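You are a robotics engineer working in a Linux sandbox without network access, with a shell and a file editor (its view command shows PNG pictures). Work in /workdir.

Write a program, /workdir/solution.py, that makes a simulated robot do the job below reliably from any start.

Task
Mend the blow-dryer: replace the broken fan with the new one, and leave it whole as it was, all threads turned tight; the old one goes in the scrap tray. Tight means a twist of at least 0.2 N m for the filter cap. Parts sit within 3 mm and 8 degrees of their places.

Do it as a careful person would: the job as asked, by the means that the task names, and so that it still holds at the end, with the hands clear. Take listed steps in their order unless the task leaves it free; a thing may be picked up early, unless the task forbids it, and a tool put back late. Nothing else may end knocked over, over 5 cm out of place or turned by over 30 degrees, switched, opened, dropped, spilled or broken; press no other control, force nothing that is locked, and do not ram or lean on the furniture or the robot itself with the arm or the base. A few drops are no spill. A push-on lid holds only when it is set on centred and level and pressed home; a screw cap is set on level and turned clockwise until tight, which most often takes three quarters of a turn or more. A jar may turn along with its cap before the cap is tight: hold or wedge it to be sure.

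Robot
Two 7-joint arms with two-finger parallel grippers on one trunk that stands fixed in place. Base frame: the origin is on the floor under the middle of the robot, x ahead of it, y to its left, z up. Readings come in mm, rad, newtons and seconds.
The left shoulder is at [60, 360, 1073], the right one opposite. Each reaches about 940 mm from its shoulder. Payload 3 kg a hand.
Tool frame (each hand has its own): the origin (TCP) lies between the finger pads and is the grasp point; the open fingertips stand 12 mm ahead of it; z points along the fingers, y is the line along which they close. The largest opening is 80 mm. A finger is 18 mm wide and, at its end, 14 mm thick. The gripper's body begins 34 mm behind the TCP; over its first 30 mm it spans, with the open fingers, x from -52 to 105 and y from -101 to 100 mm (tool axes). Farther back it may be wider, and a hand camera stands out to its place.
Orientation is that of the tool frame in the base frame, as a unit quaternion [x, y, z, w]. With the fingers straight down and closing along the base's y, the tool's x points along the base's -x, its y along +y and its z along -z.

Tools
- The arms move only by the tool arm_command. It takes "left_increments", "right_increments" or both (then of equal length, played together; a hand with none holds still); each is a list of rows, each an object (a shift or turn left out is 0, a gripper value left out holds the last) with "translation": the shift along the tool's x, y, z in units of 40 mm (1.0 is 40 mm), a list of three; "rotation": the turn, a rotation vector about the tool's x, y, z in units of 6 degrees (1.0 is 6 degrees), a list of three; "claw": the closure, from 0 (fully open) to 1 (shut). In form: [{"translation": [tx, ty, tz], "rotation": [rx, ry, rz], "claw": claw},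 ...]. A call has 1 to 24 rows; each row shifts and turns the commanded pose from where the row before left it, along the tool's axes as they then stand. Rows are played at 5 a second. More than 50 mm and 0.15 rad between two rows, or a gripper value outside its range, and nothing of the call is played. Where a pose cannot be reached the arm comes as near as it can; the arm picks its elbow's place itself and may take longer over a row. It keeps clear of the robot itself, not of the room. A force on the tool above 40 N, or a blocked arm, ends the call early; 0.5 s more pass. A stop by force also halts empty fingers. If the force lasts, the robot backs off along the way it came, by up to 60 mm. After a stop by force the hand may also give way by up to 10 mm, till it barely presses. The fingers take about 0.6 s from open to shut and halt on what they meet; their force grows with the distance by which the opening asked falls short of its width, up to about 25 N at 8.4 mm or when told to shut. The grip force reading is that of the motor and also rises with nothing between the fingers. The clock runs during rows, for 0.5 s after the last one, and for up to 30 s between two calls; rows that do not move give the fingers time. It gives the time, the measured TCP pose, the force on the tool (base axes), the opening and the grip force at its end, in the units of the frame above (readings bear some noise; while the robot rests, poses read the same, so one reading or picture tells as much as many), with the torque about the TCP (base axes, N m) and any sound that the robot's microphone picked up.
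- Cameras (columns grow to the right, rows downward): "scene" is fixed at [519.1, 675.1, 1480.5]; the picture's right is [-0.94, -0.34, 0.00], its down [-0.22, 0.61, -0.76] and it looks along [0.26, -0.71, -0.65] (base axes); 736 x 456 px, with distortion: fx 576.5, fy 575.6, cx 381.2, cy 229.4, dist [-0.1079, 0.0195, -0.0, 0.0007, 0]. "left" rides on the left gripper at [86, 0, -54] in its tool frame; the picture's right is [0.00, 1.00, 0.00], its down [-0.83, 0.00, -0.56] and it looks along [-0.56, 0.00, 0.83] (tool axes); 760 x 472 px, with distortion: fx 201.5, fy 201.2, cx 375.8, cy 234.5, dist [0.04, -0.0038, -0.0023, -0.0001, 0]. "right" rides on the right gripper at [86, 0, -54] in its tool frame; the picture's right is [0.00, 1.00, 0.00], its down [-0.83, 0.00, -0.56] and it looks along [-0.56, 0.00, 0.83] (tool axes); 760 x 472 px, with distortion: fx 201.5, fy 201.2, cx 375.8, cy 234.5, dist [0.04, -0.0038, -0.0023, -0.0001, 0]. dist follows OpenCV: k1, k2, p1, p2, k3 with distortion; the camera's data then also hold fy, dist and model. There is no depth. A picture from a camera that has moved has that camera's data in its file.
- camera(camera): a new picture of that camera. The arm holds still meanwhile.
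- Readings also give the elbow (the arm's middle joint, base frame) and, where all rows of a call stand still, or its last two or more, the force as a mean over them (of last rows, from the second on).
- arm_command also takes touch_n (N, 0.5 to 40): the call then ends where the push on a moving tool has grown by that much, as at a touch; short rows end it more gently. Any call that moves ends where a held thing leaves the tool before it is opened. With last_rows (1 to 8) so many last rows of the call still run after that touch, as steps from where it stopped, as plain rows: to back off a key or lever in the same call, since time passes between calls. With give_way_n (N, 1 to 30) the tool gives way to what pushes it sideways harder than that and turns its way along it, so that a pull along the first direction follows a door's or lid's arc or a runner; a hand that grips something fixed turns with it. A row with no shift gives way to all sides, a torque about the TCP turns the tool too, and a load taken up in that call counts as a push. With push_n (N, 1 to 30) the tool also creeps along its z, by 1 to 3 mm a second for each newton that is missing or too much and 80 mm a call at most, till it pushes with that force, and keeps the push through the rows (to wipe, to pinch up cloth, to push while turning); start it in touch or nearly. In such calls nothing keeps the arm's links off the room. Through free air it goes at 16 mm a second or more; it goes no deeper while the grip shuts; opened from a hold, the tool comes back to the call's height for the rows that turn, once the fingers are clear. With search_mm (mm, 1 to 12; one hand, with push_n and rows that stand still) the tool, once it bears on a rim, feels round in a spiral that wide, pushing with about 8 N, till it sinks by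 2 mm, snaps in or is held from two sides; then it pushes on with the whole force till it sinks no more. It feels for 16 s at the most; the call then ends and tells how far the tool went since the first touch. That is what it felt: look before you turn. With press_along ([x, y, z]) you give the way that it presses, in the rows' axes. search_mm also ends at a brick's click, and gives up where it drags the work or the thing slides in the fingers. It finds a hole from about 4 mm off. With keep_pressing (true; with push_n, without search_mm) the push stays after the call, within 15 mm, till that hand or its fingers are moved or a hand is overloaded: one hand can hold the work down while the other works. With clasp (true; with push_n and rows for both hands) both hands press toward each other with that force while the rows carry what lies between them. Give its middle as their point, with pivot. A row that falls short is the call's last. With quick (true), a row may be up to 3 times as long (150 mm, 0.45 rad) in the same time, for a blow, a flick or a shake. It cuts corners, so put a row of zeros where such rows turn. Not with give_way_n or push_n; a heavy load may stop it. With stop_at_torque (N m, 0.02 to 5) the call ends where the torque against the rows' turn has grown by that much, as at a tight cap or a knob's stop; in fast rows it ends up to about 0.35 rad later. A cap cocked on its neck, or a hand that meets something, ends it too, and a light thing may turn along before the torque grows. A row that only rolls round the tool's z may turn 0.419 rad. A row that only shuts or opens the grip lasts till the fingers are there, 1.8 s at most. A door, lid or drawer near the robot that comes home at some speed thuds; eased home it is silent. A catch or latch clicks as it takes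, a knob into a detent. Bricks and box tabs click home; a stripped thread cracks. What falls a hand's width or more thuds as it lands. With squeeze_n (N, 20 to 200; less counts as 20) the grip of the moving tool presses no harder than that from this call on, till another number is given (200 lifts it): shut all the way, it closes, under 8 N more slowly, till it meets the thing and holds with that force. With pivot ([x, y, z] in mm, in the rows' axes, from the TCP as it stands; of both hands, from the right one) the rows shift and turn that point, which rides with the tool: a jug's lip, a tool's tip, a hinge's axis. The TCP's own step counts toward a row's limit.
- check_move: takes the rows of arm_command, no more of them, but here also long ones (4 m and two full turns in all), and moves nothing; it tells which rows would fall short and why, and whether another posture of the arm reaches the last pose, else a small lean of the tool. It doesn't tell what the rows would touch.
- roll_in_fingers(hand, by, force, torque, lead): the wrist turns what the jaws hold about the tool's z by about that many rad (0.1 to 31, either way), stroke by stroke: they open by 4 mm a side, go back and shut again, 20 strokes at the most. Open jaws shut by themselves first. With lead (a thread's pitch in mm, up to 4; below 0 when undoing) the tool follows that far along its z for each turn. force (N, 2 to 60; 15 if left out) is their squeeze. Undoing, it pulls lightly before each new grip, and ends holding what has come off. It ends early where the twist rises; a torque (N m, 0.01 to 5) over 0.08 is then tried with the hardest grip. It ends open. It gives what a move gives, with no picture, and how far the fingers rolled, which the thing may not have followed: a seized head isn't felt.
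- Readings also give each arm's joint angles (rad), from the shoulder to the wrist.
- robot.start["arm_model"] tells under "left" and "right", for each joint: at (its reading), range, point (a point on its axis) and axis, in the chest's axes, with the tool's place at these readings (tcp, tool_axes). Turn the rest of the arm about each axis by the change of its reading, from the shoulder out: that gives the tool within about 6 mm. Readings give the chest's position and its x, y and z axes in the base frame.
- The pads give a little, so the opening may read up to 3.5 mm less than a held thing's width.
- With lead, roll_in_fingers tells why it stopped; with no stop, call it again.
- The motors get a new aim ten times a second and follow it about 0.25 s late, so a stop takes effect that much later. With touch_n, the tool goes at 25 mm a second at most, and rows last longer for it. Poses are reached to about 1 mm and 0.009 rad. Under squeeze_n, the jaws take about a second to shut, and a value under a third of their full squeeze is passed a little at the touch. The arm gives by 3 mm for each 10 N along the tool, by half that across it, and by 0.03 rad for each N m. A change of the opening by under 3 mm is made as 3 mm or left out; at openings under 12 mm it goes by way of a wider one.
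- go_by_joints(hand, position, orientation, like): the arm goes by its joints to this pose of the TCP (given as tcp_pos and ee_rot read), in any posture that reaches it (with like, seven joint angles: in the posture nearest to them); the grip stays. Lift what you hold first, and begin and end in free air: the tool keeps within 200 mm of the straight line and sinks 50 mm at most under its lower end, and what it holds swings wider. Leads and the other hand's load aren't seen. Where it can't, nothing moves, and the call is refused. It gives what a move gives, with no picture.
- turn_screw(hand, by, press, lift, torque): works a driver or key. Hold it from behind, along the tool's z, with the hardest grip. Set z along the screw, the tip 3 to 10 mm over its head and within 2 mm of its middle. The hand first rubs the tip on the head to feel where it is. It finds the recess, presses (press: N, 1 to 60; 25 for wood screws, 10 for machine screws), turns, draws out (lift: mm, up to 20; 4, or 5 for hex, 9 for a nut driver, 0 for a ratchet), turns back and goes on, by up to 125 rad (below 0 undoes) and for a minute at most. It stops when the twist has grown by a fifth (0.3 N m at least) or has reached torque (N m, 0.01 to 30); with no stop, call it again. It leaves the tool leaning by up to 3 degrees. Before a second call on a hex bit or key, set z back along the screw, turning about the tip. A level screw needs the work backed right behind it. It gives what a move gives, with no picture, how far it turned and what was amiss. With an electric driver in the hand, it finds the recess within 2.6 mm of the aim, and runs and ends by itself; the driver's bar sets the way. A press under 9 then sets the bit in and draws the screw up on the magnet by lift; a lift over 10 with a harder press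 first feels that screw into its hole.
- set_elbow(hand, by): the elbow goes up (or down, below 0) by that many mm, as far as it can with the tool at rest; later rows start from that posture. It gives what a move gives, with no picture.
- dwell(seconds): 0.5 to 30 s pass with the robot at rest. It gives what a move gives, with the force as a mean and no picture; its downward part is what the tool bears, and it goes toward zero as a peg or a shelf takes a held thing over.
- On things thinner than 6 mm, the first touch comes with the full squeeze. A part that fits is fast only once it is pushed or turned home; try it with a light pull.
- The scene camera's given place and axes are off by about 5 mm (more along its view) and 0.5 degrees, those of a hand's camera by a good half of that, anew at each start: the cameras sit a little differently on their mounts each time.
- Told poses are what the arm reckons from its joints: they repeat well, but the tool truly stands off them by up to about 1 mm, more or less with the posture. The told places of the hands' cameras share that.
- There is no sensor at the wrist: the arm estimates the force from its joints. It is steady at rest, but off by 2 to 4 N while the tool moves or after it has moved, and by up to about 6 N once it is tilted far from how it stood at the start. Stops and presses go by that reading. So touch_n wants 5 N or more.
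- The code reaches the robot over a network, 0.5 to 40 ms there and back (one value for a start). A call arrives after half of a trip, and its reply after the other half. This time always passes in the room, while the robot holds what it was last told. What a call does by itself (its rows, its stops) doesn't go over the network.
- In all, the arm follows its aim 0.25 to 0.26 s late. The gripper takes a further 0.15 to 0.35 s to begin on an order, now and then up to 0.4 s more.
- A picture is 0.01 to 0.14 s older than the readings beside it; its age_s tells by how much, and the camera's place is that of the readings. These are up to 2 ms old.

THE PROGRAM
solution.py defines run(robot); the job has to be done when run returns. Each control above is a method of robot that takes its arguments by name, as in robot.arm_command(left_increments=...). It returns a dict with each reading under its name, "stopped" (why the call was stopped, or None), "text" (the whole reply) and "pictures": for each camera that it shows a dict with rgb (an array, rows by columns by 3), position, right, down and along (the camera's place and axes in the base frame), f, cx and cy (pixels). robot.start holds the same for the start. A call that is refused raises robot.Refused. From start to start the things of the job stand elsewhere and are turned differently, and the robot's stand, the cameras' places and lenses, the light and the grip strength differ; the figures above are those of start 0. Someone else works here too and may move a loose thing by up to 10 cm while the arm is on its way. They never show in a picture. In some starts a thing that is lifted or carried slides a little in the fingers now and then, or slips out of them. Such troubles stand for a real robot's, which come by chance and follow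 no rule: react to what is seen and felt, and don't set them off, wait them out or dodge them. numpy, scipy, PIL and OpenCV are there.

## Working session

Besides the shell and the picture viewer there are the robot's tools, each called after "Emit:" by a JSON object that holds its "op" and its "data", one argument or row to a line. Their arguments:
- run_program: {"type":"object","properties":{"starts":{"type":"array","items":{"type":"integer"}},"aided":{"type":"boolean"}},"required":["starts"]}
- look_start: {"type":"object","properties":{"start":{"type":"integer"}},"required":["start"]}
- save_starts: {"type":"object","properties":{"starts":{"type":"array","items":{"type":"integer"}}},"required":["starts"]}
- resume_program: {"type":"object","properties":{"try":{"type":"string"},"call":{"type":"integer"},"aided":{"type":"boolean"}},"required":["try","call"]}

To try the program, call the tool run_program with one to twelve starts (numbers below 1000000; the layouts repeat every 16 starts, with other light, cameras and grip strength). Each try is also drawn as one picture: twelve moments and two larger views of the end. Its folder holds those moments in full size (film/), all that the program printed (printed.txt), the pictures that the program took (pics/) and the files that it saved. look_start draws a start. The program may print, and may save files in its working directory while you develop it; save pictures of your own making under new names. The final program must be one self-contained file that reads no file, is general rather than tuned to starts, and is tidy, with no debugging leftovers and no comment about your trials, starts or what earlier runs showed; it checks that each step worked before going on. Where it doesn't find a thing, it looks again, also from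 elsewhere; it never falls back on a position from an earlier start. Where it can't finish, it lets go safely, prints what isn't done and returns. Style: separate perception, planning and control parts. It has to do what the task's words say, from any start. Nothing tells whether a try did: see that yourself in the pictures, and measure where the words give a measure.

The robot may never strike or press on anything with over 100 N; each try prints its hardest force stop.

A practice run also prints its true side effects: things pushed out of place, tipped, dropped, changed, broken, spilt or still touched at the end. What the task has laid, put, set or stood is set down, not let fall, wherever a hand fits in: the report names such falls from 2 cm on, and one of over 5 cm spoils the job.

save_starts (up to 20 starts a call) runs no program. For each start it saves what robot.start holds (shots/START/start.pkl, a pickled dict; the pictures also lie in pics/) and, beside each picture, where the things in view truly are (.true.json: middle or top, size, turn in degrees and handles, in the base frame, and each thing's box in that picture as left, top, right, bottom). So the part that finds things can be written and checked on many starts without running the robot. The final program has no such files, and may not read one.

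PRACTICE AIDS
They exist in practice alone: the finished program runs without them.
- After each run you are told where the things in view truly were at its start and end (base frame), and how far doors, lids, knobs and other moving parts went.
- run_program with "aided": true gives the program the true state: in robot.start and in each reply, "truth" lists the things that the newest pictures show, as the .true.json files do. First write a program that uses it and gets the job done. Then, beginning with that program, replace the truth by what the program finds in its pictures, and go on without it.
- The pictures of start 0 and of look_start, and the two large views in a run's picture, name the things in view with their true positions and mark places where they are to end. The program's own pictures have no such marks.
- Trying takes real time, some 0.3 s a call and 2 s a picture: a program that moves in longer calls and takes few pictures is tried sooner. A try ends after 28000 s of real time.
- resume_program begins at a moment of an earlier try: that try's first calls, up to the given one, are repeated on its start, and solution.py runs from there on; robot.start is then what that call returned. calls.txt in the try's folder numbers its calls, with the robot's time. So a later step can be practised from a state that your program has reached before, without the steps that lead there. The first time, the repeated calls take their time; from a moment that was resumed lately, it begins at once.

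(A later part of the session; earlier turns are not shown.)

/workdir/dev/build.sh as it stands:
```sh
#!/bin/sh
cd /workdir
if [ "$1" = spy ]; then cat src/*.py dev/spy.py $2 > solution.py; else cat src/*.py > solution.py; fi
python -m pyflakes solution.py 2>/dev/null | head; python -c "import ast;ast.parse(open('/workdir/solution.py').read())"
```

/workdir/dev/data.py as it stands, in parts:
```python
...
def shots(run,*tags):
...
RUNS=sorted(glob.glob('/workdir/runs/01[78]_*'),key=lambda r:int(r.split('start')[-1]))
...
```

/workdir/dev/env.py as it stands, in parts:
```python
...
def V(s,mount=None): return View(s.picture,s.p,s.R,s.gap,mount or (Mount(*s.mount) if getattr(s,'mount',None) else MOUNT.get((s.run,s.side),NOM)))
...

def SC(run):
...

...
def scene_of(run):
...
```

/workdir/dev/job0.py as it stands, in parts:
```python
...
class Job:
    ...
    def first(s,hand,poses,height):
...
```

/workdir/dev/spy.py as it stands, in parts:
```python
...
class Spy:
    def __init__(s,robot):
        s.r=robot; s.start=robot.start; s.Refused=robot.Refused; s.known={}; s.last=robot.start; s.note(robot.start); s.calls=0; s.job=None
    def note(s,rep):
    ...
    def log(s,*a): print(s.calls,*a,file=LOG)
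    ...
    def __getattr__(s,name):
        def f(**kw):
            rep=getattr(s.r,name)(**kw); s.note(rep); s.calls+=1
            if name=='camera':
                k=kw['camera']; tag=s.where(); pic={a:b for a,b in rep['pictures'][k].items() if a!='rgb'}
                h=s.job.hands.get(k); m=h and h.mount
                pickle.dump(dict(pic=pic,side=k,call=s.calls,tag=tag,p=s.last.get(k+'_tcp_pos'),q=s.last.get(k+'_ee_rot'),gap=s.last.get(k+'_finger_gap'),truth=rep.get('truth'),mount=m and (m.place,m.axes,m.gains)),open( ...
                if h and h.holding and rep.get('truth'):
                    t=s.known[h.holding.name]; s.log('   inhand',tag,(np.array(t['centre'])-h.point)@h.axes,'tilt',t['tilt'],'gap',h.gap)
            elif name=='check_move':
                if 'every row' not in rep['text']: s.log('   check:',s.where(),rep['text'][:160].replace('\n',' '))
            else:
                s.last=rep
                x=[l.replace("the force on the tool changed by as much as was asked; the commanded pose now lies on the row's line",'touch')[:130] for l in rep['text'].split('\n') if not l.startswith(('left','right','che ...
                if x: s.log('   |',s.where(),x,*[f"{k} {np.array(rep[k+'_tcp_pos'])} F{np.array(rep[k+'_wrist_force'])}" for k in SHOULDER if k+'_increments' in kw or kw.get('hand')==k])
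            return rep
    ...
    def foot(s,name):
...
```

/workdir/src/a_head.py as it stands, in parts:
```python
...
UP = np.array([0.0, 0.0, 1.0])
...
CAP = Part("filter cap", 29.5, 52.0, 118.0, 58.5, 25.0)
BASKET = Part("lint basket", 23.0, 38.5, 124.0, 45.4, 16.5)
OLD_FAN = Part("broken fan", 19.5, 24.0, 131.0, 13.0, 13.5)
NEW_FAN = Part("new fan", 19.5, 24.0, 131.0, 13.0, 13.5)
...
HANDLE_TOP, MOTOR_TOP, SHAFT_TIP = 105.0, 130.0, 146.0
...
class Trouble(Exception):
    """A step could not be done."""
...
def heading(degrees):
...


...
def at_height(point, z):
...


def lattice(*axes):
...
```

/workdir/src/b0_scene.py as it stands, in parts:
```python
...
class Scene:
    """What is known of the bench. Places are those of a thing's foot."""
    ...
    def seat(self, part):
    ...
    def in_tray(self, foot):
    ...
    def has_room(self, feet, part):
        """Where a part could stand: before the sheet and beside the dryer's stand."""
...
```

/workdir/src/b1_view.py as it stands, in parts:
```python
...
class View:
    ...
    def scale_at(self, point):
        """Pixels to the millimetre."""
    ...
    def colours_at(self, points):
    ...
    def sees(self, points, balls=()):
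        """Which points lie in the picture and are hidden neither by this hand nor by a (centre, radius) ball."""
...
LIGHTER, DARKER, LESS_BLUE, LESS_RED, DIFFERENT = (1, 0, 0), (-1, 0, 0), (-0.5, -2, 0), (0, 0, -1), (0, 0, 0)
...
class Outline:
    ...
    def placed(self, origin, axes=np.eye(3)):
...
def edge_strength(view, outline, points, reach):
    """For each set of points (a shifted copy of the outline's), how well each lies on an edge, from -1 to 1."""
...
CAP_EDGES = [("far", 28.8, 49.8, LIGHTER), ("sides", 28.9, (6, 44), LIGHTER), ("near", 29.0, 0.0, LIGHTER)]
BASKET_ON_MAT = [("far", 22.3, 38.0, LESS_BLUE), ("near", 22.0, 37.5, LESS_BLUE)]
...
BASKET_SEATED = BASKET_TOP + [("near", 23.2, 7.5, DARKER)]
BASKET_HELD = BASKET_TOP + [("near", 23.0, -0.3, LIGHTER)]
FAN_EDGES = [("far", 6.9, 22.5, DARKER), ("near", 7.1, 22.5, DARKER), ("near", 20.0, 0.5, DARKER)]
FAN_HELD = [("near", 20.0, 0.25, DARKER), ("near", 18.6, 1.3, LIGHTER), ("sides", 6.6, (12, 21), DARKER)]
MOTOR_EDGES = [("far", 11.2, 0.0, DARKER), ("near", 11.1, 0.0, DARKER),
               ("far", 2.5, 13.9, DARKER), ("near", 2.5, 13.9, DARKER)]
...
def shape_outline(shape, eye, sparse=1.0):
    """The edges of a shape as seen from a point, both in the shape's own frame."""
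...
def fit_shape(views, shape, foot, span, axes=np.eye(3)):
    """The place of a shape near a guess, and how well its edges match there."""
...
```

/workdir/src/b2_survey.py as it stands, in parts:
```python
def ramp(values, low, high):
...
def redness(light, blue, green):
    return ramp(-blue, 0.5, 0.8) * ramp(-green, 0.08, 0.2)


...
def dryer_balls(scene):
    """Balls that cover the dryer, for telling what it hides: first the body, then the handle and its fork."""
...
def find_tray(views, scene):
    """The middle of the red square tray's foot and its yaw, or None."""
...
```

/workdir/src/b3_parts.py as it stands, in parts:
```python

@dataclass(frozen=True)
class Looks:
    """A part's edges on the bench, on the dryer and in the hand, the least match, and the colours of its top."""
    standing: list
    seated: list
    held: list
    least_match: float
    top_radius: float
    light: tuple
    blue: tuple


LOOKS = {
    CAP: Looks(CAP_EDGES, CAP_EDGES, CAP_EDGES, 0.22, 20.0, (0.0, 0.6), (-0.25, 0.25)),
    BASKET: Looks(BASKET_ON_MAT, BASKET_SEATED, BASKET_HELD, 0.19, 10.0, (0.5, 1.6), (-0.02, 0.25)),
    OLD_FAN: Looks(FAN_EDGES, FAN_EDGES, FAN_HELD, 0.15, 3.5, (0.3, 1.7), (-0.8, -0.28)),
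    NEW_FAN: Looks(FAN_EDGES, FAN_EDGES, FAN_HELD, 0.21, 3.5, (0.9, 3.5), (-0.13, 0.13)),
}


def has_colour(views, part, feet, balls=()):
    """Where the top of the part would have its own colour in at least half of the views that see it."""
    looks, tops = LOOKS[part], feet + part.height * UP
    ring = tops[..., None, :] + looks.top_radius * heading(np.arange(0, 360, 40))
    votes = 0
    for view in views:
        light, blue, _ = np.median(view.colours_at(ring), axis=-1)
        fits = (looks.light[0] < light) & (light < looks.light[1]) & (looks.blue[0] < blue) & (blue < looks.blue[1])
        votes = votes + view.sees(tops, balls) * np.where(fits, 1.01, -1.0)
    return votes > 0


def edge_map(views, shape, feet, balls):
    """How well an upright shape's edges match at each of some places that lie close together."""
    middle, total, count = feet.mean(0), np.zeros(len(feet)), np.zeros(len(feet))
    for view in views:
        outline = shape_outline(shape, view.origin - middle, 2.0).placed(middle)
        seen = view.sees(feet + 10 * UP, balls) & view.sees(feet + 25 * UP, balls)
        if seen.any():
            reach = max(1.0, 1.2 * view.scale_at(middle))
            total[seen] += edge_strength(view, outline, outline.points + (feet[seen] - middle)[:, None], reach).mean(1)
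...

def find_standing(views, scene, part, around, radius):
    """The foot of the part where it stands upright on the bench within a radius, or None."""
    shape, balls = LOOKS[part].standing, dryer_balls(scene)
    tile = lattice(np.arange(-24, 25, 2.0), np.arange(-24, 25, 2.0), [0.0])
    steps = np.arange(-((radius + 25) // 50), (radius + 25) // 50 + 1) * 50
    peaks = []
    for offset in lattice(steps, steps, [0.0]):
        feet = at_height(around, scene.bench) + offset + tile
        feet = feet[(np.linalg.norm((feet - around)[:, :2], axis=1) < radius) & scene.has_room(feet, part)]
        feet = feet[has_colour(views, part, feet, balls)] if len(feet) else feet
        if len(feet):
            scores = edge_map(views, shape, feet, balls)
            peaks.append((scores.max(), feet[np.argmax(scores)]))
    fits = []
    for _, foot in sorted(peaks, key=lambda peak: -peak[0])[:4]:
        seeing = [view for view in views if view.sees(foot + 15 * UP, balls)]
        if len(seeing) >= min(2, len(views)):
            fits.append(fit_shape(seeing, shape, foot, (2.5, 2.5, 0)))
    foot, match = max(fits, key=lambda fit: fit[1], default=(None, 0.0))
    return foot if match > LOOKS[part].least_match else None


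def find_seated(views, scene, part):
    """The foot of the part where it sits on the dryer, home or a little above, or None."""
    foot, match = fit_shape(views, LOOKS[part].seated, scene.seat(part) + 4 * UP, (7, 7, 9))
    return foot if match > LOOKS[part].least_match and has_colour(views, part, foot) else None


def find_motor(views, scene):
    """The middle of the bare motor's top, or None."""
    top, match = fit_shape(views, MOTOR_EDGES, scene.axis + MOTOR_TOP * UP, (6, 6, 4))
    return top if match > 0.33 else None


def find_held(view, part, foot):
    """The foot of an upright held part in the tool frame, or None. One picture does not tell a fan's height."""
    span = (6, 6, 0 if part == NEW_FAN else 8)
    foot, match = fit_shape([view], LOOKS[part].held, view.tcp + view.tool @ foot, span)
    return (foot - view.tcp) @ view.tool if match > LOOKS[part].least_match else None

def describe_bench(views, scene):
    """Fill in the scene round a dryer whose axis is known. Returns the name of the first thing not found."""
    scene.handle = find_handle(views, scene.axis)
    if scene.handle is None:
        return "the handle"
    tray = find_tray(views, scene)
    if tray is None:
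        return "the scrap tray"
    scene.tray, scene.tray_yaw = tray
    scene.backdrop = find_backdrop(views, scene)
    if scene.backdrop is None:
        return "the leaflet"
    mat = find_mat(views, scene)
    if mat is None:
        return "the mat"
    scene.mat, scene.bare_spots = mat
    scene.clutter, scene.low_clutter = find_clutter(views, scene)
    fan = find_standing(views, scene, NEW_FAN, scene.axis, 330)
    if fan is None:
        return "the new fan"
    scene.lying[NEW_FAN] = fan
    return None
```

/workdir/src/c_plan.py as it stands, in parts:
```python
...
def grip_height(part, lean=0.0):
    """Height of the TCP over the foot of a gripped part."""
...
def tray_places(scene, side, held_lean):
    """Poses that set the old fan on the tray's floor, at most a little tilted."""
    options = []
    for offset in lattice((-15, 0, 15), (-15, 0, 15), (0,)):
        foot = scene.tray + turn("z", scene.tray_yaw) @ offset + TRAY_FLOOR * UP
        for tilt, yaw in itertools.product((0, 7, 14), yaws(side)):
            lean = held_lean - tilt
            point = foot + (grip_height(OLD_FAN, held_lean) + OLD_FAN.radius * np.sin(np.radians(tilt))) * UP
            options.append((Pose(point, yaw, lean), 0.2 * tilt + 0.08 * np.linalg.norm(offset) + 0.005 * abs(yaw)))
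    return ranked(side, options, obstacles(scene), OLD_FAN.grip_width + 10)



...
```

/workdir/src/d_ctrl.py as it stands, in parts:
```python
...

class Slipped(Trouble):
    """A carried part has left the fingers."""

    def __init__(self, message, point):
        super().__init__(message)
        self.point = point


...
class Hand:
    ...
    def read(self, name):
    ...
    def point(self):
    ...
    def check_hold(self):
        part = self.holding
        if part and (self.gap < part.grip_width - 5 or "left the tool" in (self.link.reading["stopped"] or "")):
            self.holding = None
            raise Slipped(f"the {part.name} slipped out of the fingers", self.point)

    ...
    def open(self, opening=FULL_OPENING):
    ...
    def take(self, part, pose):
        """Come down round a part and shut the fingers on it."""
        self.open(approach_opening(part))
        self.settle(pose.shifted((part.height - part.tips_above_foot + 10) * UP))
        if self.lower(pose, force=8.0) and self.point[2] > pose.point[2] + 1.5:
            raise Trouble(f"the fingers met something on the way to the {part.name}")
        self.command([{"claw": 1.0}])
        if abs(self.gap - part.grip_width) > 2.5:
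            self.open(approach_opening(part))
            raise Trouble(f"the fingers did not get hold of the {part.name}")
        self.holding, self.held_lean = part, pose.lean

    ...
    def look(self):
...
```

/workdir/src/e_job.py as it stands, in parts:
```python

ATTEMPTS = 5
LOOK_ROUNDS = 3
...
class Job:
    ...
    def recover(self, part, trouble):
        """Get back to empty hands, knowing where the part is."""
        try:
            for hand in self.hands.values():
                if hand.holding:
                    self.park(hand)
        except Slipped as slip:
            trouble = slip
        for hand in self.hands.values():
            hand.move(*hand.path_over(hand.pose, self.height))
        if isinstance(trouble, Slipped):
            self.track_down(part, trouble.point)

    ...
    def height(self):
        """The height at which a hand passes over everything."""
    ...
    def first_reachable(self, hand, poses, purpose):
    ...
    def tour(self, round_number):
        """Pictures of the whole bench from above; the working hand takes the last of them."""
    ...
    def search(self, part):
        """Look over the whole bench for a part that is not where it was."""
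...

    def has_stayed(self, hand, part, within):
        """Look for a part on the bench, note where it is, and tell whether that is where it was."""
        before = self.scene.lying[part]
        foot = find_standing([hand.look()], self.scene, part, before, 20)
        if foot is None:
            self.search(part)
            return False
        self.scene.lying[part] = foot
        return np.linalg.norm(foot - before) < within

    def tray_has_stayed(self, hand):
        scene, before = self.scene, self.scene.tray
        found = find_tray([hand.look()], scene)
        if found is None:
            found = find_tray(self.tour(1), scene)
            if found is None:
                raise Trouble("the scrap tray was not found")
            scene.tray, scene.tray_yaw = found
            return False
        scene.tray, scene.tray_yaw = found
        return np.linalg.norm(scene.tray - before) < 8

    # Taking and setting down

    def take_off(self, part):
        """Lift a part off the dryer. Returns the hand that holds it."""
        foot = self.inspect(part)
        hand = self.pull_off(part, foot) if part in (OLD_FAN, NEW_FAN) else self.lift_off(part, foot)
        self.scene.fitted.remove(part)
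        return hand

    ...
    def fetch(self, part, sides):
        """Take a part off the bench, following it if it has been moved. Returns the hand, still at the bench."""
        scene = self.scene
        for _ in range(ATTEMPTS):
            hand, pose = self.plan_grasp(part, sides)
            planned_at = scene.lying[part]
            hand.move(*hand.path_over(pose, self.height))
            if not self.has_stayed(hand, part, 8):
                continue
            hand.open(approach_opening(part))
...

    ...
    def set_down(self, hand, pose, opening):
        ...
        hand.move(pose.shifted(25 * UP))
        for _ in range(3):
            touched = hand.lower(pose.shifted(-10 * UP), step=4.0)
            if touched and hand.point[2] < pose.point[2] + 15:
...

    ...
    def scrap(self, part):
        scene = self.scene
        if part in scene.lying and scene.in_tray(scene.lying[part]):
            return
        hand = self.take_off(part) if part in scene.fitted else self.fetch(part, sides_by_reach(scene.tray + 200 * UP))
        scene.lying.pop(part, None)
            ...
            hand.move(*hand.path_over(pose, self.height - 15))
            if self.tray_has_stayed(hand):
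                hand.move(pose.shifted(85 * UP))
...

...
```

View /workdir/dev/v.png

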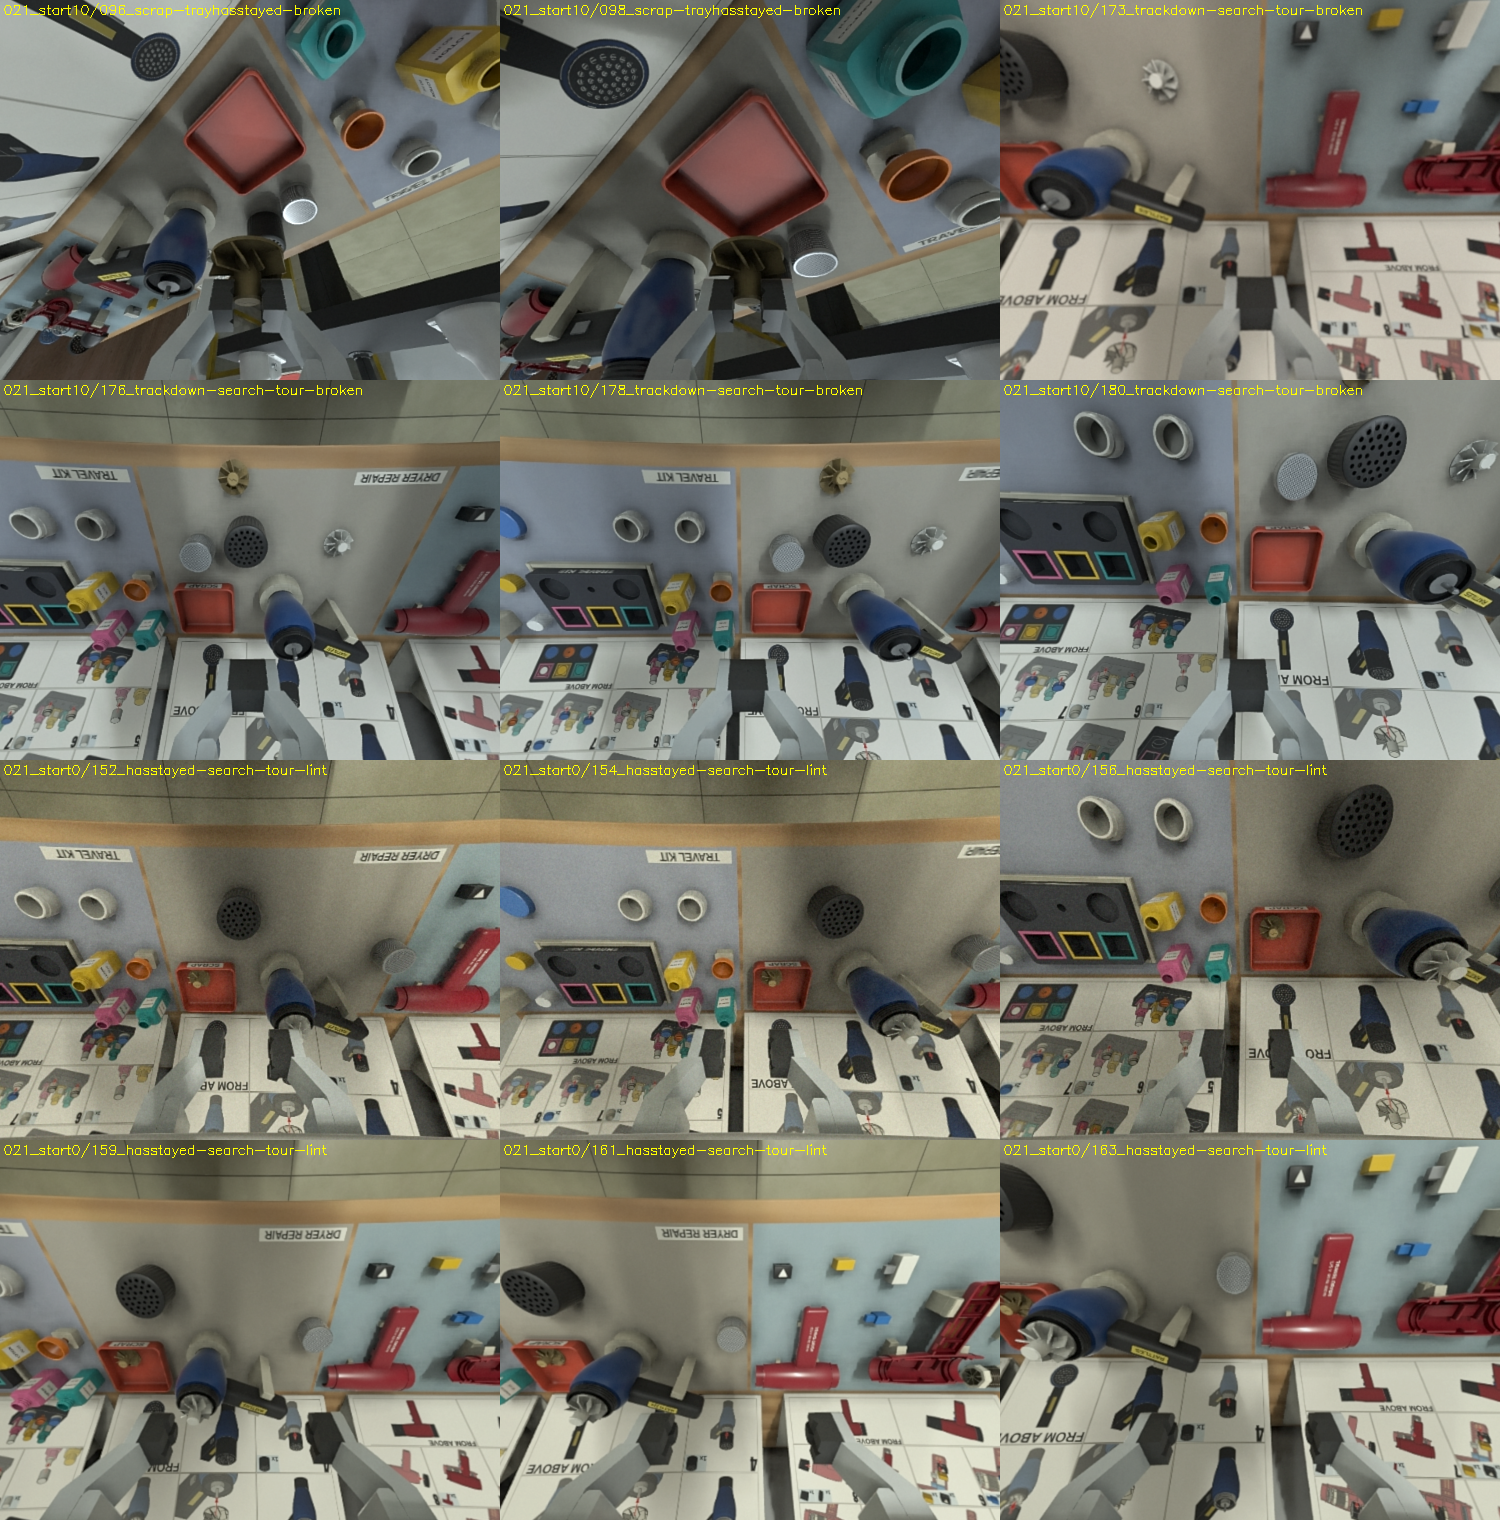

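```bash
cd /workdir; cat > dev/col3.py <<'E'
exec(open('/workdir/dev/env.py').read())
R={}
def add(k,v,P,balls=()):
    P=P[v.sees(P,balls)]
    if len(P)>3: R.setdefault(k,[]).append(np.median(v.colours_at(P),axis=1))
for run in RUNS+sorted(glob.glob('/workdir/runs/021_*')):
    S=shots(run); c=at_height(next(s for s in S if 'filter cap' in s.T).foot('filter cap'),740); B=dryer_balls(Scene(c,65.))
    for s in S:
        if s.p[2]<930 or 'mount' in s.__dict__ and s.mount is None: continue
        v=V(s)
        add('mat',v,c+lattice([-150,-120,-90],[-120,-60,0,60,120],[0]),B)
        add('lav',v,c+lattice([-150,-130,-80],[-215,-230],[0]),B); add('teal',v,c+lattice([-160,-150,-80,-60],[215,225],[0]),B); add('wood',v,c+lattice([-195,-200],[-60,0,60],[0]),B)
        for part in (CAP,BASKET,NEW_FAN,OLD_FAN):
            if part.name in s.T and s.foot(part.name)[2]<746:
                f=s.foot(part.name); t=np.degrees(np.arctan2(*(v.origin-f)[1::-1]))
                if part in (CAP,BASKET):
                    add(part.name+' top',v,f+part.height*UP+0.6*part.radius*heading(np.arange(0,360,30)),B)
                    if np.linalg.norm((v.origin-f)[:2])>110: add(part.name+' side',v,f+part.height/2*UP+part.radius*heading(t+np.arange(-40,41,10)),B)
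                else: add(part.name+' blades',v,f+8*UP+13*heading(t+np.arange(-120,121,10)),B)
for k,r in R.items():
    r=np.array(r); print(f'{k:20s}',len(r),*[np.percentile(r[:,i],[1,10,50,90,99]) for i in range(3)])
E
python dev/col3.py
```

```text
Traceback (most recent call last):
  File "/workdir/dev/col3.py", line 9, in <module>
    if s.p[2]<930 or 'mount' in s.__dict__ and s.mount is None: continue
       ~~~^^^
TypeError: 'NoneType' object is not subscriptable
```

```bash
cd /workdir; sed -i "s/if s.p\[2\]<930/if s.p is None or s.p[2]<930/" dev/col3.py; python dev/col3.py
```

```text
mat                  432 [0.47 0.8  0.95 1.11 1.27] [-0.17 -0.11 -0.09 -0.07 -0.06] [-0.    0.    0.01  0.01  0.02]
lav                  376 [0.92 1.11 1.19 1.27 1.35] [0.11 0.12 0.13 0.15 0.16] [-0.05 -0.04 -0.04 -0.03 -0.03]
teal                 374 [0.67 0.82 1.04 1.28 1.48] [0.15 0.16 0.18 0.2  0.21] [0.02 0.02 0.03 0.03 0.04]
wood                 274 [0.42 0.74 0.93 1.13 1.55] [-0.62 -0.59 -0.54 -0.4  -0.29] [-0.01  0.01  0.03  0.05  0.11]
new fan blades       273 [0.41 0.51 0.67 0.96 1.07] [-0.11 -0.07 -0.04 -0.01 -0.01] [0.   0.01 0.01 0.02 0.03]
filter cap top       226 [0.22 0.25 0.31 0.45 0.75] [-0.52 -0.    0.02  0.04  0.05] [-0.02 -0.02 -0.01  0.    0.11]
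filter cap side      131 [0.16 0.19 0.25 0.33 0.39] [-0.18 -0.16 -0.08 -0.06 -0.05] [-0.01 -0.    0.01  0.03  0.04]
lint basket top      132 [0.72 0.75 0.95 1.15 1.63] [0.02 0.03 0.05 0.07 0.09] [-0.02 -0.02 -0.01 -0.    0.  ]
lint basket side     90 [0.25 0.26 0.52 0.73 0.79] [-0.08 -0.05 -0.01  0.03  0.04] [-0.02 -0.01 -0.    0.01  0.02]
broken fan blades    163 [0.26 0.36 0.47 0.55 0.67] [-0.69 -0.61 -0.54 -0.5  -0.47] [0.07 0.09 0.1  0.11 0.13]
```

```bash
cd /workdir; python - <<'E'
s=open('src/b3_parts.py').read()
i=s.index('def find_seated')
new='''

@dataclass(frozen=True)
class Looks:
    """A part's edges on the bench, on the dryer and in the hand, and the colour of its top out to a radius."""
    standing: list
    seated: list
    held: list
    top_radius: float
    light: tuple
    blue: tuple
    green: tuple

    def likeness(self, light, blue, green):
        ranges = ((light, self.light, 0.1), (blue, self.blue, 0.03), (green, self.green, 0.015))
        return np.prod([ramp(value, low - soft, low) * ramp(value, high + soft, high)
                        for value, (low, high), soft in ranges], axis=0)


LOOKS = {
    CAP: Looks(CAP_EDGES, CAP_EDGES, CAP_EDGES, 24.0, (0.0, 0.55), (-0.15, 0.12), (-0.05, 0.05)),
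    BASKET: Looks(BASKET_ON_MAT, BASKET_SEATED, BASKET_HELD, 17.0, (0.5, 2.0), (0.0, 0.1), (-0.03, 0.015)),
    OLD_FAN: Looks(OLD_FAN_ON_MAT, FAN_EDGES, FAN_HELD, 4.0, (0.25, 1.7), (-0.75, -0.38), (0.07, 0.17)),
    NEW_FAN: Looks(FAN_EDGES, FAN_EDGES, FAN_HELD, 4.0, (1.0, 4.0), (-0.06, 0.05), (-0.03, 0.03)),
}


def top_likeness(view, part, feet):
    """How much of the top of a part standing at each foot has the part's own colour."""
    looks = LOOKS[part]
    top = looks.top_radius * np.vstack([heading(np.arange(0, 360, 40)), heading(np.arange(0, 360, 90)) / 2])
    return looks.likeness(*view.colours_at(feet[..., None, :] + top + part.height * UP)).mean(-1)


def standing_map(views, part, feet, balls):
    """How well edges and colour match an upright part at each of some places that lie close together."""
    middle, scores = feet.mean(0), np.zeros((len(views), len(feet)))
    for view, score in zip(views, scores):
        colour = top_likeness(view, part, feet) * view.sees(feet + part.height * UP, balls)
        likely = colour > 0.3
        if likely.any():
            outline = shape_outline(LOOKS[part].standing, view.origin - middle, 2.0).placed(middle)
            points, reach = outline.points + (feet[likely] - middle)[:, None], max(1.0, 1.2 * view.scale_at(middle))
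            score[likely] = colour[likely] * edge_strength(view, outline, points, reach).mean(1)
    return np.sort(scores, axis=0)[-3:].mean(0)


def standing_places(views, scene, part, around, radius):
    """Where within a radius the part may be standing on the bench, with the match, likeliest first."""
    tile = lattice(np.arange(-24, 25, 2.0), np.arange(-24, 25, 2.0), [0.0])
    steps = np.arange(-((radius + 25) // 50), (radius + 25) // 50 + 1) * 50
    peaks = []
    for offset in lattice(steps, steps, [0.0]):
        feet = at_height(around, scene.bench) + offset + tile
        feet = feet[(np.linalg.norm((feet - around)[:, :2], axis=1) < radius) & scene.has_room(feet, part)]
        if len(feet):
            scores = standing_map(views, part, feet, dryer_balls(scene))
            peaks.append((feet[np.argmax(scores)], scores.max()))
    peaks.sort(key=lambda peak: -peak[1])
    return [(foot, match) for i, (foot, match) in enumerate(peaks)
            if match > 0.1 and all(np.linalg.norm(foot - other) > 15 for other, _ in peaks[:i])]


def find_standing(view, scene, part, around, radius):
    """The foot of the part where one picture from above shows it standing on the bench, or None."""
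    for foot, _ in standing_places([view], scene, part, around, radius)[:1]:
        foot, match = fit_shape([view], LOOKS[part].standing, foot, (2.5, 2.5, 0))
        if match * top_likeness(view, part, foot) > 0.2:
            return foot
    return None


'''
open('src/b3_parts.py','w').write(new+s[i:])
s=open('src/b1_view.py').read()
s=s.replace('FAN_HELD = [','OLD_FAN_ON_MAT = FAN_EDGES[:2] + [("near", 19.0, 1.0, DIFFERENT)]\nFAN_HELD = [')
open('src/b1_view.py','w').write(s)
s=open('src/b3_parts.py').read()
s=s.replace('''    fan = find_standing(views, scene, NEW_FAN, scene.axis, 330)
    if fan is None:
        return "the new fan"
    scene.lying[NEW_FAN] = fan
''','''    places = standing_places(views, scene, NEW_FAN, scene.axis, 330)
    if not places:
        return "the new fan"
    scene.lying[NEW_FAN] = places[0][0]
''')
open('src/b3_parts.py','w').write(s)
E
cat > dev/ds.py <<'E'
exec(open('/workdir/dev/env.py').read())
import dataclasses,copy
NEW=sorted(glob.glob('/workdir/runs/02[1-9]_*'))
def cases(part):
    out=[]
    for run in RUNS+NEW:
        sc=copy.copy(SC(run) if run in RUNS else scene_of(run)); S=[s for s in shots(run) if s.p is not None]
        for s in S:
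            if part.name in s.T and s.foot(part.name)[2]<746 and s.T[part.name]['tilt']<5 and np.linalg.norm((s.p-s.foot(part.name))[:2])<35 and s.p[2]>800 and s.gap>20:
                out.append(('high' if s.p[2]>900 else 'low',sc,[s],s.foot(part.name)))
        T=[s for s in S if 'tour' in s.tag or s.tag=='survey']; n=5 if run in RUNS else 6
        for i in range(0,len(T)-n+1,n):
            G=T[i:i+n]; F=[s.foot(part.name) for s in G if part.name in s.T]
            if F and F[0][2]<746 and np.ptp(F,axis=0).max()<3: out.append(('tour',sc,G,F[0]))
    return out
def evaluate(part,C,verbose=False):
    for kind in ('low','high','tour'):
        R=[]
        for k,sc,G,f in C:
            if k!=kind: continue
            sc.fitted=[CAP] if G[0].tag.startswith('survey') else []
            vs=[V(s) for s in G]; P=standing_places(vs,sc,part,sc.axis if k=='tour' else f,330 if k=='tour' else 130)
            t=max([q for p,q in P if np.linalg.norm((p-f)[:2])<7],default=0); b=[(q,p) for p,q in P if np.linalg.norm((p-f)[:2])>=7]
            e=[np.nan]*3
            if k!='tour':
                p,q=fit_shape(vs,LOOKS[part].standing,f+(1,-1,0),(2.5,2.5,0)); e=[*((p-f)@vs[0].tool)[:2],q*top_likeness(vs[0],part,p)]
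            R.append([t,b[0][0] if b else 0,*e])
            if verbose and (t<R[-1][1]+0.05): print('     ',G[0].name,round(t,2),b and (round(b[0][0],2),(b[0][1]-sc.axis).round()))
        if R:
            R=np.array(R); print(f'  {kind:5s}{len(R):3d} true',np.percentile(R[:,0],[0,10,50]),'false',np.percentile(R[:,1],[50,90,100]),'margin %.2f'%(R[:,0]-R[:,1]).min(),'err',R[:,2:4].mean(0),R[:,2:4].std(0),'final q',np.percentile(R[:,4],[0,50]))
if __name__=='__main__':
    for part in (NEW_FAN,BASKET,CAP,OLD_FAN):
        print(part.name); evaluate(part,cases(part),True)
E
time python dev/ds.py 2>&1 | grep -v Warn
```

```text
new fan
      018_start3/096_fetch_low_fan 0 (np.float64(0.59), array([-98., 123.,   0.]))
  low   16 true [0.   0.42 0.51] false [0.24 0.33 0.59] margin -0.59 err [-0.62 -0.14] [0.89 0.55] final q [0.05 0.44]
  high  22 true [0.36 0.42 0.46] false [0.24 0.3  0.32] margin 0.09 err [ 0.05 -0.44] [1.05 0.83] final q [0.33 0.43]
  tour  23 true [0.4  0.42 0.48] false [0.19 0.22 0.22] margin 0.19 err [nan nan] [nan nan] final q [nan nan]
lint basket
  low   31 true [0.34 0.36 0.42] false [0.   0.11 0.15] margin 0.23 err [0.99 0.05] [0.74 0.38] final q [0.27 0.38]
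  high  23 true [0.35 0.37 0.41] false [0.  0.  0.1] margin 0.29 err [ 0.43 -0.14] [0.89 0.46] final q [0.31 0.38]
  tour  13 true [0.3  0.31 0.33] false [0.14 0.15 0.16] margin 0.15 err [nan nan] [nan nan] final q [nan nan]
filter cap
  low   30 true [0.41 0.45 0.51] false [0.   0.11 0.16] margin 0.33 err [0.25 0.05] [0.65 0.54] final q [0.34 0.43]
  high  21 true [0.32 0.36 0.48] false [0. 0. 0.] margin 0.32 err [ 0.22 -0.27] [0.61 0.81] final q [0.3  0.44]
  tour  13 true [0.46 0.48 0.52] false [0.   0.14 0.14] margin 0.34 err [nan nan] [nan nan] final q [nan nan]
broken fan
  low   18 true [0.42 0.49 0.53] false [0.   0.   0.14] margin 0.36 err [0.05 0.01] [0.79 0.56] final q [0.39 0.5 ]
  tour   9 true [0.4  0.4  0.42] false [0.1  0.11 0.13] margin 0.30 err [nan nan] [nan nan] final q [nan nan]
real	1m28.735s
user	1m26.612s
sys	0m1.039s
```

```bash
cd /workdir; sed -i 's/return ramp(-blue, 0.5, 0.8) \* ramp(-green, 0.08, 0.2)/return ramp(-blue, 0.2, 0.35) * ramp(-green, 0.07, 0.14)/' src/b2_survey.py; cat > dev/x8.py <<'E'
exec(open('/workdir/dev/ds.py').read().split("if __name__")[0])
E=[]
for run in RUNS+NEW:
    sc=copy.copy(SC(run) if run in RUNS else scene_of(run)); S=[s for s in shots(run) if s.p is not None]
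    A=[V(s) for s in S if s.tag in('wide','survey','survey-tour-')]; t=next(s.tray for s in S if s.tray)
    out=[(find_tray(A,sc)[0]-t['top'])[:2].round()]
    sc.fitted=[]
    for s in [s for s in S if s.tag.startswith('tray') or s.tag=='scrap-trayhasstayed-broken'][:4]:
        r=find_tray([V(s)],sc); out.append(r and ((r[0]-(s.tray or t)['top'])[:2].round(),r[1]))
    print(run[-10:],*[str(o).replace('array','') for o in out])
E
python dev/x8.py
```

```text
017_start1 [-0.  1.] (([1., 1.]), 1.0) (([ 2., -0.]), -1.0) (([ 2., -0.]), -1.0)
018_start2 [ 1. -1.] (([ 2., -1.]), 1.0) (([ 2., -1.]), -1.0) (([ 2., -1.]), 1.0)
018_start3 [-1. -0.] (([-1.,  1.]), 1.0) (([ 2., -0.]), -1.0) (([0., 0.]), -1.0)
018_start4 [-1. -1.] (([-0.,  0.]), -1.0) (([ 1., -0.]), -1.0) (([ 2., -1.]), -1.0)
018_start5 [-2.  1.] (([-2.,  2.]), 1.0) (([-1.,  2.]), -1.0) (([-1.,  2.]), -1.0)
018_start6 [ 2. -2.] (([ 0., -1.]), -1.0) (([ 2., -1.]), -1.0) (([ 2., -1.]), -1.0)
018_start7 [ 0. -1.] (([-0., -1.]), 1.0) (([ 2., -1.]), -1.0) (([ 1., -1.]), -1.0)
018_start8 [-0. -0.] (([ 0., -1.]), -1.0) (([ 2., -0.]), -1.0) (([ 1., -1.]), 1.0)
018_start9 [ 1. -1.] (([ 0., -0.]), -1.0) (([2., 0.]), -1.0) (([2., 0.]), -1.0)
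18_start10 [-0. -1.]
18_start11 [-1. -0.] (([1., 1.]), -7.0) (([2., 2.]), -9.0) (([2., 2.]), -9.0)
18_start12 [1. 0.] (([-2.,  2.]), 1.0) (([-1.,  3.]), -1.0) (([-1.,  4.]), -1.0)
18_start13 [ 1. -1.] (([ 0., -1.]), -1.0) (([ 1., -1.]), 1.0) (([ 0., -0.]), 1.0)
021_start0 [-0. -1.] (([-0., -1.]), 1.0) (([ 1., -1.]), 1.0) (([ 2., -0.]), 1.0)
21_start10 [ 0. -1.] (([-1.,  1.]), 1.0) (([-2.,  1.]), -1.0) (([-1.,  1.]), -1.0) (([-1.,  1.]), -1.0)
021_start2 [ 1. -1.] (([2., 1.]), 1.0) (([ 3., -2.]), -5.0) (([3., 0.]), 1.0)
021_start3 [-2.  0.] (([-0.,  1.]), 1.0) (([2., 1.]), -1.0) (([2., 2.]), 1.0)
```

```bash
cd /workdir; python - <<'E'
def sub(f,a,b):
    s=open(f).read(); assert s.count(a)==1,(f,a,s.count(a)); open(f,'w').write(s.replace(a,b))
def between(f,a,b,new):
    s=open(f).read(); i=s.index(a); j=s.index(b,i); open(f,'w').write(s[:i]+new+s[j:])
f='src/b3_parts.py'
between(f,'def standing_places','def describe_bench','''def find_standing(views, scene, part, around, radius):
    """The foot of the part where it stands upright on the bench within a radius, or None."""
    balls = dryer_balls(scene)
    tile = lattice(np.arange(-24, 25, 2.0), np.arange(-24, 25, 2.0), [0.0])
    steps = np.arange(-((radius + 25) // 50), (radius + 25) // 50 + 1) * 50
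    best, foot = 0.25, None
    for offset in lattice(steps, steps, [0.0]):
        feet = at_height(around, scene.bench) + offset + tile
        feet = feet[(np.linalg.norm((feet - around)[:, :2], axis=1) < radius) & scene.has_room(feet, part)]
        scores = standing_map(views, part, feet, balls) if len(feet) else [0.0]
        if max(scores) > best:
            best, foot = max(scores), feet[np.argmax(scores)]
    if foot is None:
        return None
    views = [view for view in views if view.sees(foot + part.height * UP, balls)]
    return fit_shape(views, LOOKS[part].standing, foot, (2.5, 2.5, 0))[0]


def find_seated(views, scene, part):
    """The foot of the part where it sits on the dryer, home or a little above, or None."""
    foot, match = fit_shape(views, LOOKS[part].seated, scene.seat(part) + 4 * UP, (7, 7, 9))
    return foot if match > 0.18 and max(top_likeness(view, part, foot) for view in views) > 0.5 else None


def find_motor(views, scene):
    """The middle of the bare motor's top, or None."""
    top, match = fit_shape(views, MOTOR_EDGES, scene.axis + MOTOR_TOP * UP, (6, 6, 4))
    return top if match > 0.33 else None


def find_held(view, part, foot):
    """The foot of an upright held part in the tool frame, or None. One picture does not tell a fan's height."""
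    span = (6, 6, 0 if part == NEW_FAN else 8)
    foot, match = fit_shape([view], LOOKS[part].held, view.tcp + view.tool @ foot, span)
    return (foot - view.tcp) @ view.tool if match > 0.2 else None


''')
between(f,'    places = standing_places','    return None\n','''    scene.lying[NEW_FAN] = find_standing(views, scene, NEW_FAN, scene.axis, 330)
    return "the new fan" if scene.lying[NEW_FAN] is None else None
''')
s=open(f).read(); s=s[:s.rindex('    return None\n')]; open(f,'w').write(s)
sub('src/c_plan.py','+ 0.005 * abs(yaw)))','+ 0.03 * abs(yaw)))')
f='src/d_ctrl.py'
sub(f,'''class Slipped(Trouble):
    """A carried part has left the fingers."""''','''class Lost(Trouble):
    """A part is not where it was thought to be, in the fingers or near a point."""''')
sub(f,'raise Slipped(','raise Lost(')
sub(f,'raise Trouble(f"the fingers did not get hold of the {part.name}")','raise Lost(f"the fingers did not get hold of the {part.name}", self.point)')
f='src/e_job.py'
s=open(f).read().replace('except Slipped as slip','except Lost as slip').replace('isinstance(trouble, Slipped)','isinstance(trouble, Lost)').replace('ATTEMPTS = 5','ATTEMPTS = 6'); open(f,'w').write(s)
between(f,'    def has_stayed','    # Taking and','''    def has_stayed(self, hand, part, within):
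        """Look for a part on the bench, note where it is, and tell whether that is where it was."""
        before = self.scene.lying[part]
        foot = find_standing([hand.look()], self.scene, part, before, 130)
        if foot is None:
            raise Lost(f"the {part.name} is not where it was", before)
        self.scene.lying[part] = foot
        return np.linalg.norm(foot - before) < within

    def tray_has_stayed(self, views):
        """Note where the tray is if the views show it, and tell whether that is where it was."""
        before, found = self.scene.tray, find_tray(views, self.scene)
        if found:
            self.scene.tray, self.scene.tray_yaw = found
        return bool(found) and np.linalg.norm(self.scene.tray - before) < 8

''')
s=open(f).read().replace('self.tray_has_stayed(hand)','self.tray_has_stayed([hand.look()])'); open(f,'w').write(s)
sub(f,'''        if part in scene.lying and scene.in_tray(scene.lying[part]):
            return
''','''        if part in scene.lying:
            self.tray_has_stayed(self.tour(0))
            if scene.in_tray(scene.lying[part]):
                return
''')
sub(f,'''        for _ in range(ATTEMPTS):
            pose = self.first_reachable(self.use''','''        for _ in range(3):
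            pose = self.first_reachable(self.use''')
s=open('dev/spy.py').read()
s=s.replace("s.r=robot; s.start","s.r=robot; s.start").replace("s.last=rep\n","s.last=rep\n").replace("s.last=robot.start;","s.last=robot.start; s.slow=0;")
open('dev/spy.py','w').write(s)
E
tail -32 src/b3_parts.py; cat > dev/x9.py <<'E'
exec(open('/workdir/dev/ds.py').read().split("if __name__")[0])
for part,tags in ((BASKET,('over_basket','puton-insert-lint')),(CAP,('over_cap','puton-insert-filter')),(NEW_FAN,('over_fan','puton-insert-new'))):
    R=[]
    for run in RUNS+NEW:
        for s in shots(run,*tags):
            v=V(s); ref=np.array([0,0,grip_height(part)]); Q=[]; T=np.arange(-9,10,3.)
            if abs(v.tool[2,2])<0.99: continue
            for t in T:
                A=Rot.from_rotvec(np.radians(t)*v.tool[:,1]).as_matrix()
                k,q=fit_shape([v],LOOKS[part].held,v.tcp+A@v.tool@ref,(6,6,0 if part==NEW_FAN else 8),A); Q.append(q)
            R.append(Q)
    R=np.array(R); print(part.name,R.mean(0),T[R.argmax(1)],'\n',(R-R[:,3:4]).max(0).round(3))
for part,tags in ((BASKET,('seated_basket','takeoff-inspect-lookatdryer-lint','puton-inspect-lookatdryer-lint')),(CAP,('seated_cap','takeoff-inspect-lookatdryer-filter','puton-inspect-lookatdryer-filter')),(OLD_FAN,('seated_old','takeoff-inspect-lookatdryer-broken')),(NEW_FAN,('fitted_fan',))):
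    print(part.name,np.sort([top_likeness(V(s),part,s.foot(part.name)) for run in RUNS+NEW for s in shots(run,*tags) if part.name in s.T and s.foot(part.name)[2]>800])[:8])
E
python dev/x9.py
```

```text
def find_motor(views, scene):
    """The middle of the bare motor's top, or None."""
    top, match = fit_shape(views, MOTOR_EDGES, scene.axis + MOTOR_TOP * UP, (6, 6, 4))
    return top if match > 0.33 else None


def find_held(view, part, foot):
    """The foot of an upright held part in the tool frame, or None. One picture does not tell a fan's height."""
    span = (6, 6, 0 if part == NEW_FAN else 8)
    foot, match = fit_shape([view], LOOKS[part].held, view.tcp + view.tool @ foot, span)
    return (foot - view.tcp) @ view.tool if match > 0.2 else None


def describe_bench(views, scene):
    """Fill in the scene round a dryer whose axis is known. Returns the name of the first thing not found."""
    scene.handle = find_handle(views, scene.axis)
    if scene.handle is None:
        return "the handle"
    tray = find_tray(views, scene)
    if tray is None:
        return "the scrap tray"
    scene.tray, scene.tray_yaw = tray
    scene.backdrop = find_backdrop(views, scene)
    if scene.backdrop is None:
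        return "the leaflet"
    mat = find_mat(views, scene)
    if mat is None:
        return "the mat"
    scene.mat, scene.bare_spots = mat
    scene.clutter, scene.low_clutter = find_clutter(views, scene)
    scene.lying[NEW_FAN] = find_standing(views, scene, NEW_FAN, scene.axis, 330)
    return "the new fan" if scene.lying[NEW_FAN] is None else None
lint basket [0.2  0.21 0.23 0.33 0.24 0.19 0.18] [0. 0. 0. 0. 0. 0. 0. 0. 0. 0. 0. 0. 0. 0.] 
 [-0.1  -0.1  -0.07  0.   -0.06 -0.11 -0.12]
filter cap [0.4  0.42 0.4  0.39 0.4  0.35 0.3 ] [ 3. -6.  3. -6. -6. -6. -6. -6. -9. -6.  3. -6. -6.] 
 [ 0.06  0.06  0.03  0.    0.03  0.03 -0.03]
new fan [0.36 0.38 0.4  0.41 0.41 0.41 0.38] [ 0.  6. -9.  3.  0.  3.  3.  6.  6.  0.  3.  6.] 
 [0.02 0.02 0.01 0.   0.02 0.02 0.01]
lint basket [1. 1. 1. 1. 1. 1. 1. 1.]
filter cap [0.86 0.92 0.92 0.94 0.95 0.96 0.97 0.99]
broken fan [0.69 0.69 0.84 0.85 0.87 0.89 0.9  0.92]
new fan [0.92 0.95 1.   1.   1.   1.   1.   1.  ]
```

```bash
cd /workdir; dev/build.sh spy; cat > dev/summ.py <<'E'
import sys,glob,re
for run in sorted(glob.glob(f'/workdir/runs/{sys.argv[1]}_*'),key=lambda r:int(r.split('start')[-1])):
    try: L=open(run+'/log.txt').read().splitlines()
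    except FileNotFoundError: print(run,'no log'); continue
    P=open(run+'/printed.txt').read().strip().splitlines()
    peck={k:sum('insert-'+k in l and 'touch' in l for l in L) for k in ('new','lint','filter')}
    tilt=[(l.split()[0],l.split()[2].split('-')[-1],re.search(r'\[.*\]',l).group(),re.search(r'tilt (\d+)',l).group(1)) for l in L if 'inhand puton' in l and int(re.search(r'tilt (\d+)',l).group(1))>1]
    print(run[14:],'t',L[-1].split()[2],'pecks',list(peck.values()),'grasps',sum('plan_grasp' in l for l in L),'None',sum(' None ' in l and 'END' not in l for l in L),tilt or '',P[-1][:60])
    for l in L:
        if 'TROUBLE' in l or 'thud' in l or 'crack' in l: print('      ',l[:200])
E
python dev/summ.py 021
```

```text
021_start0 t 539.7 pecks [1, 1, 1] grasps 10 None 7  The blow-dryer is mended.
       237 TROUBLE the lint basket did not stay in one place
021_start2 t 340.8 pecks [1, 1, 1] grasps 3 None 0  The blow-dryer is mended.
021_start3 t 352.9 pecks [1, 1, 1] grasps 3 None 0  The blow-dryer is mended.
021_start10 t 331.6 pecks [0, 0, 0] grasps 0 None 7  Stopped because the broken fan was not found standing on the
       164    | scrap-trayhasstayed-tour-broken ['heard: thud', 'stopped in row 8 (right hand): the held thing left the tool; the commanded pose is now the measured one'] right [ 628.9 -135.8  994.6] F[ 2.1 
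       164 TROUBLE the broken fan slipped out of the fingers
```

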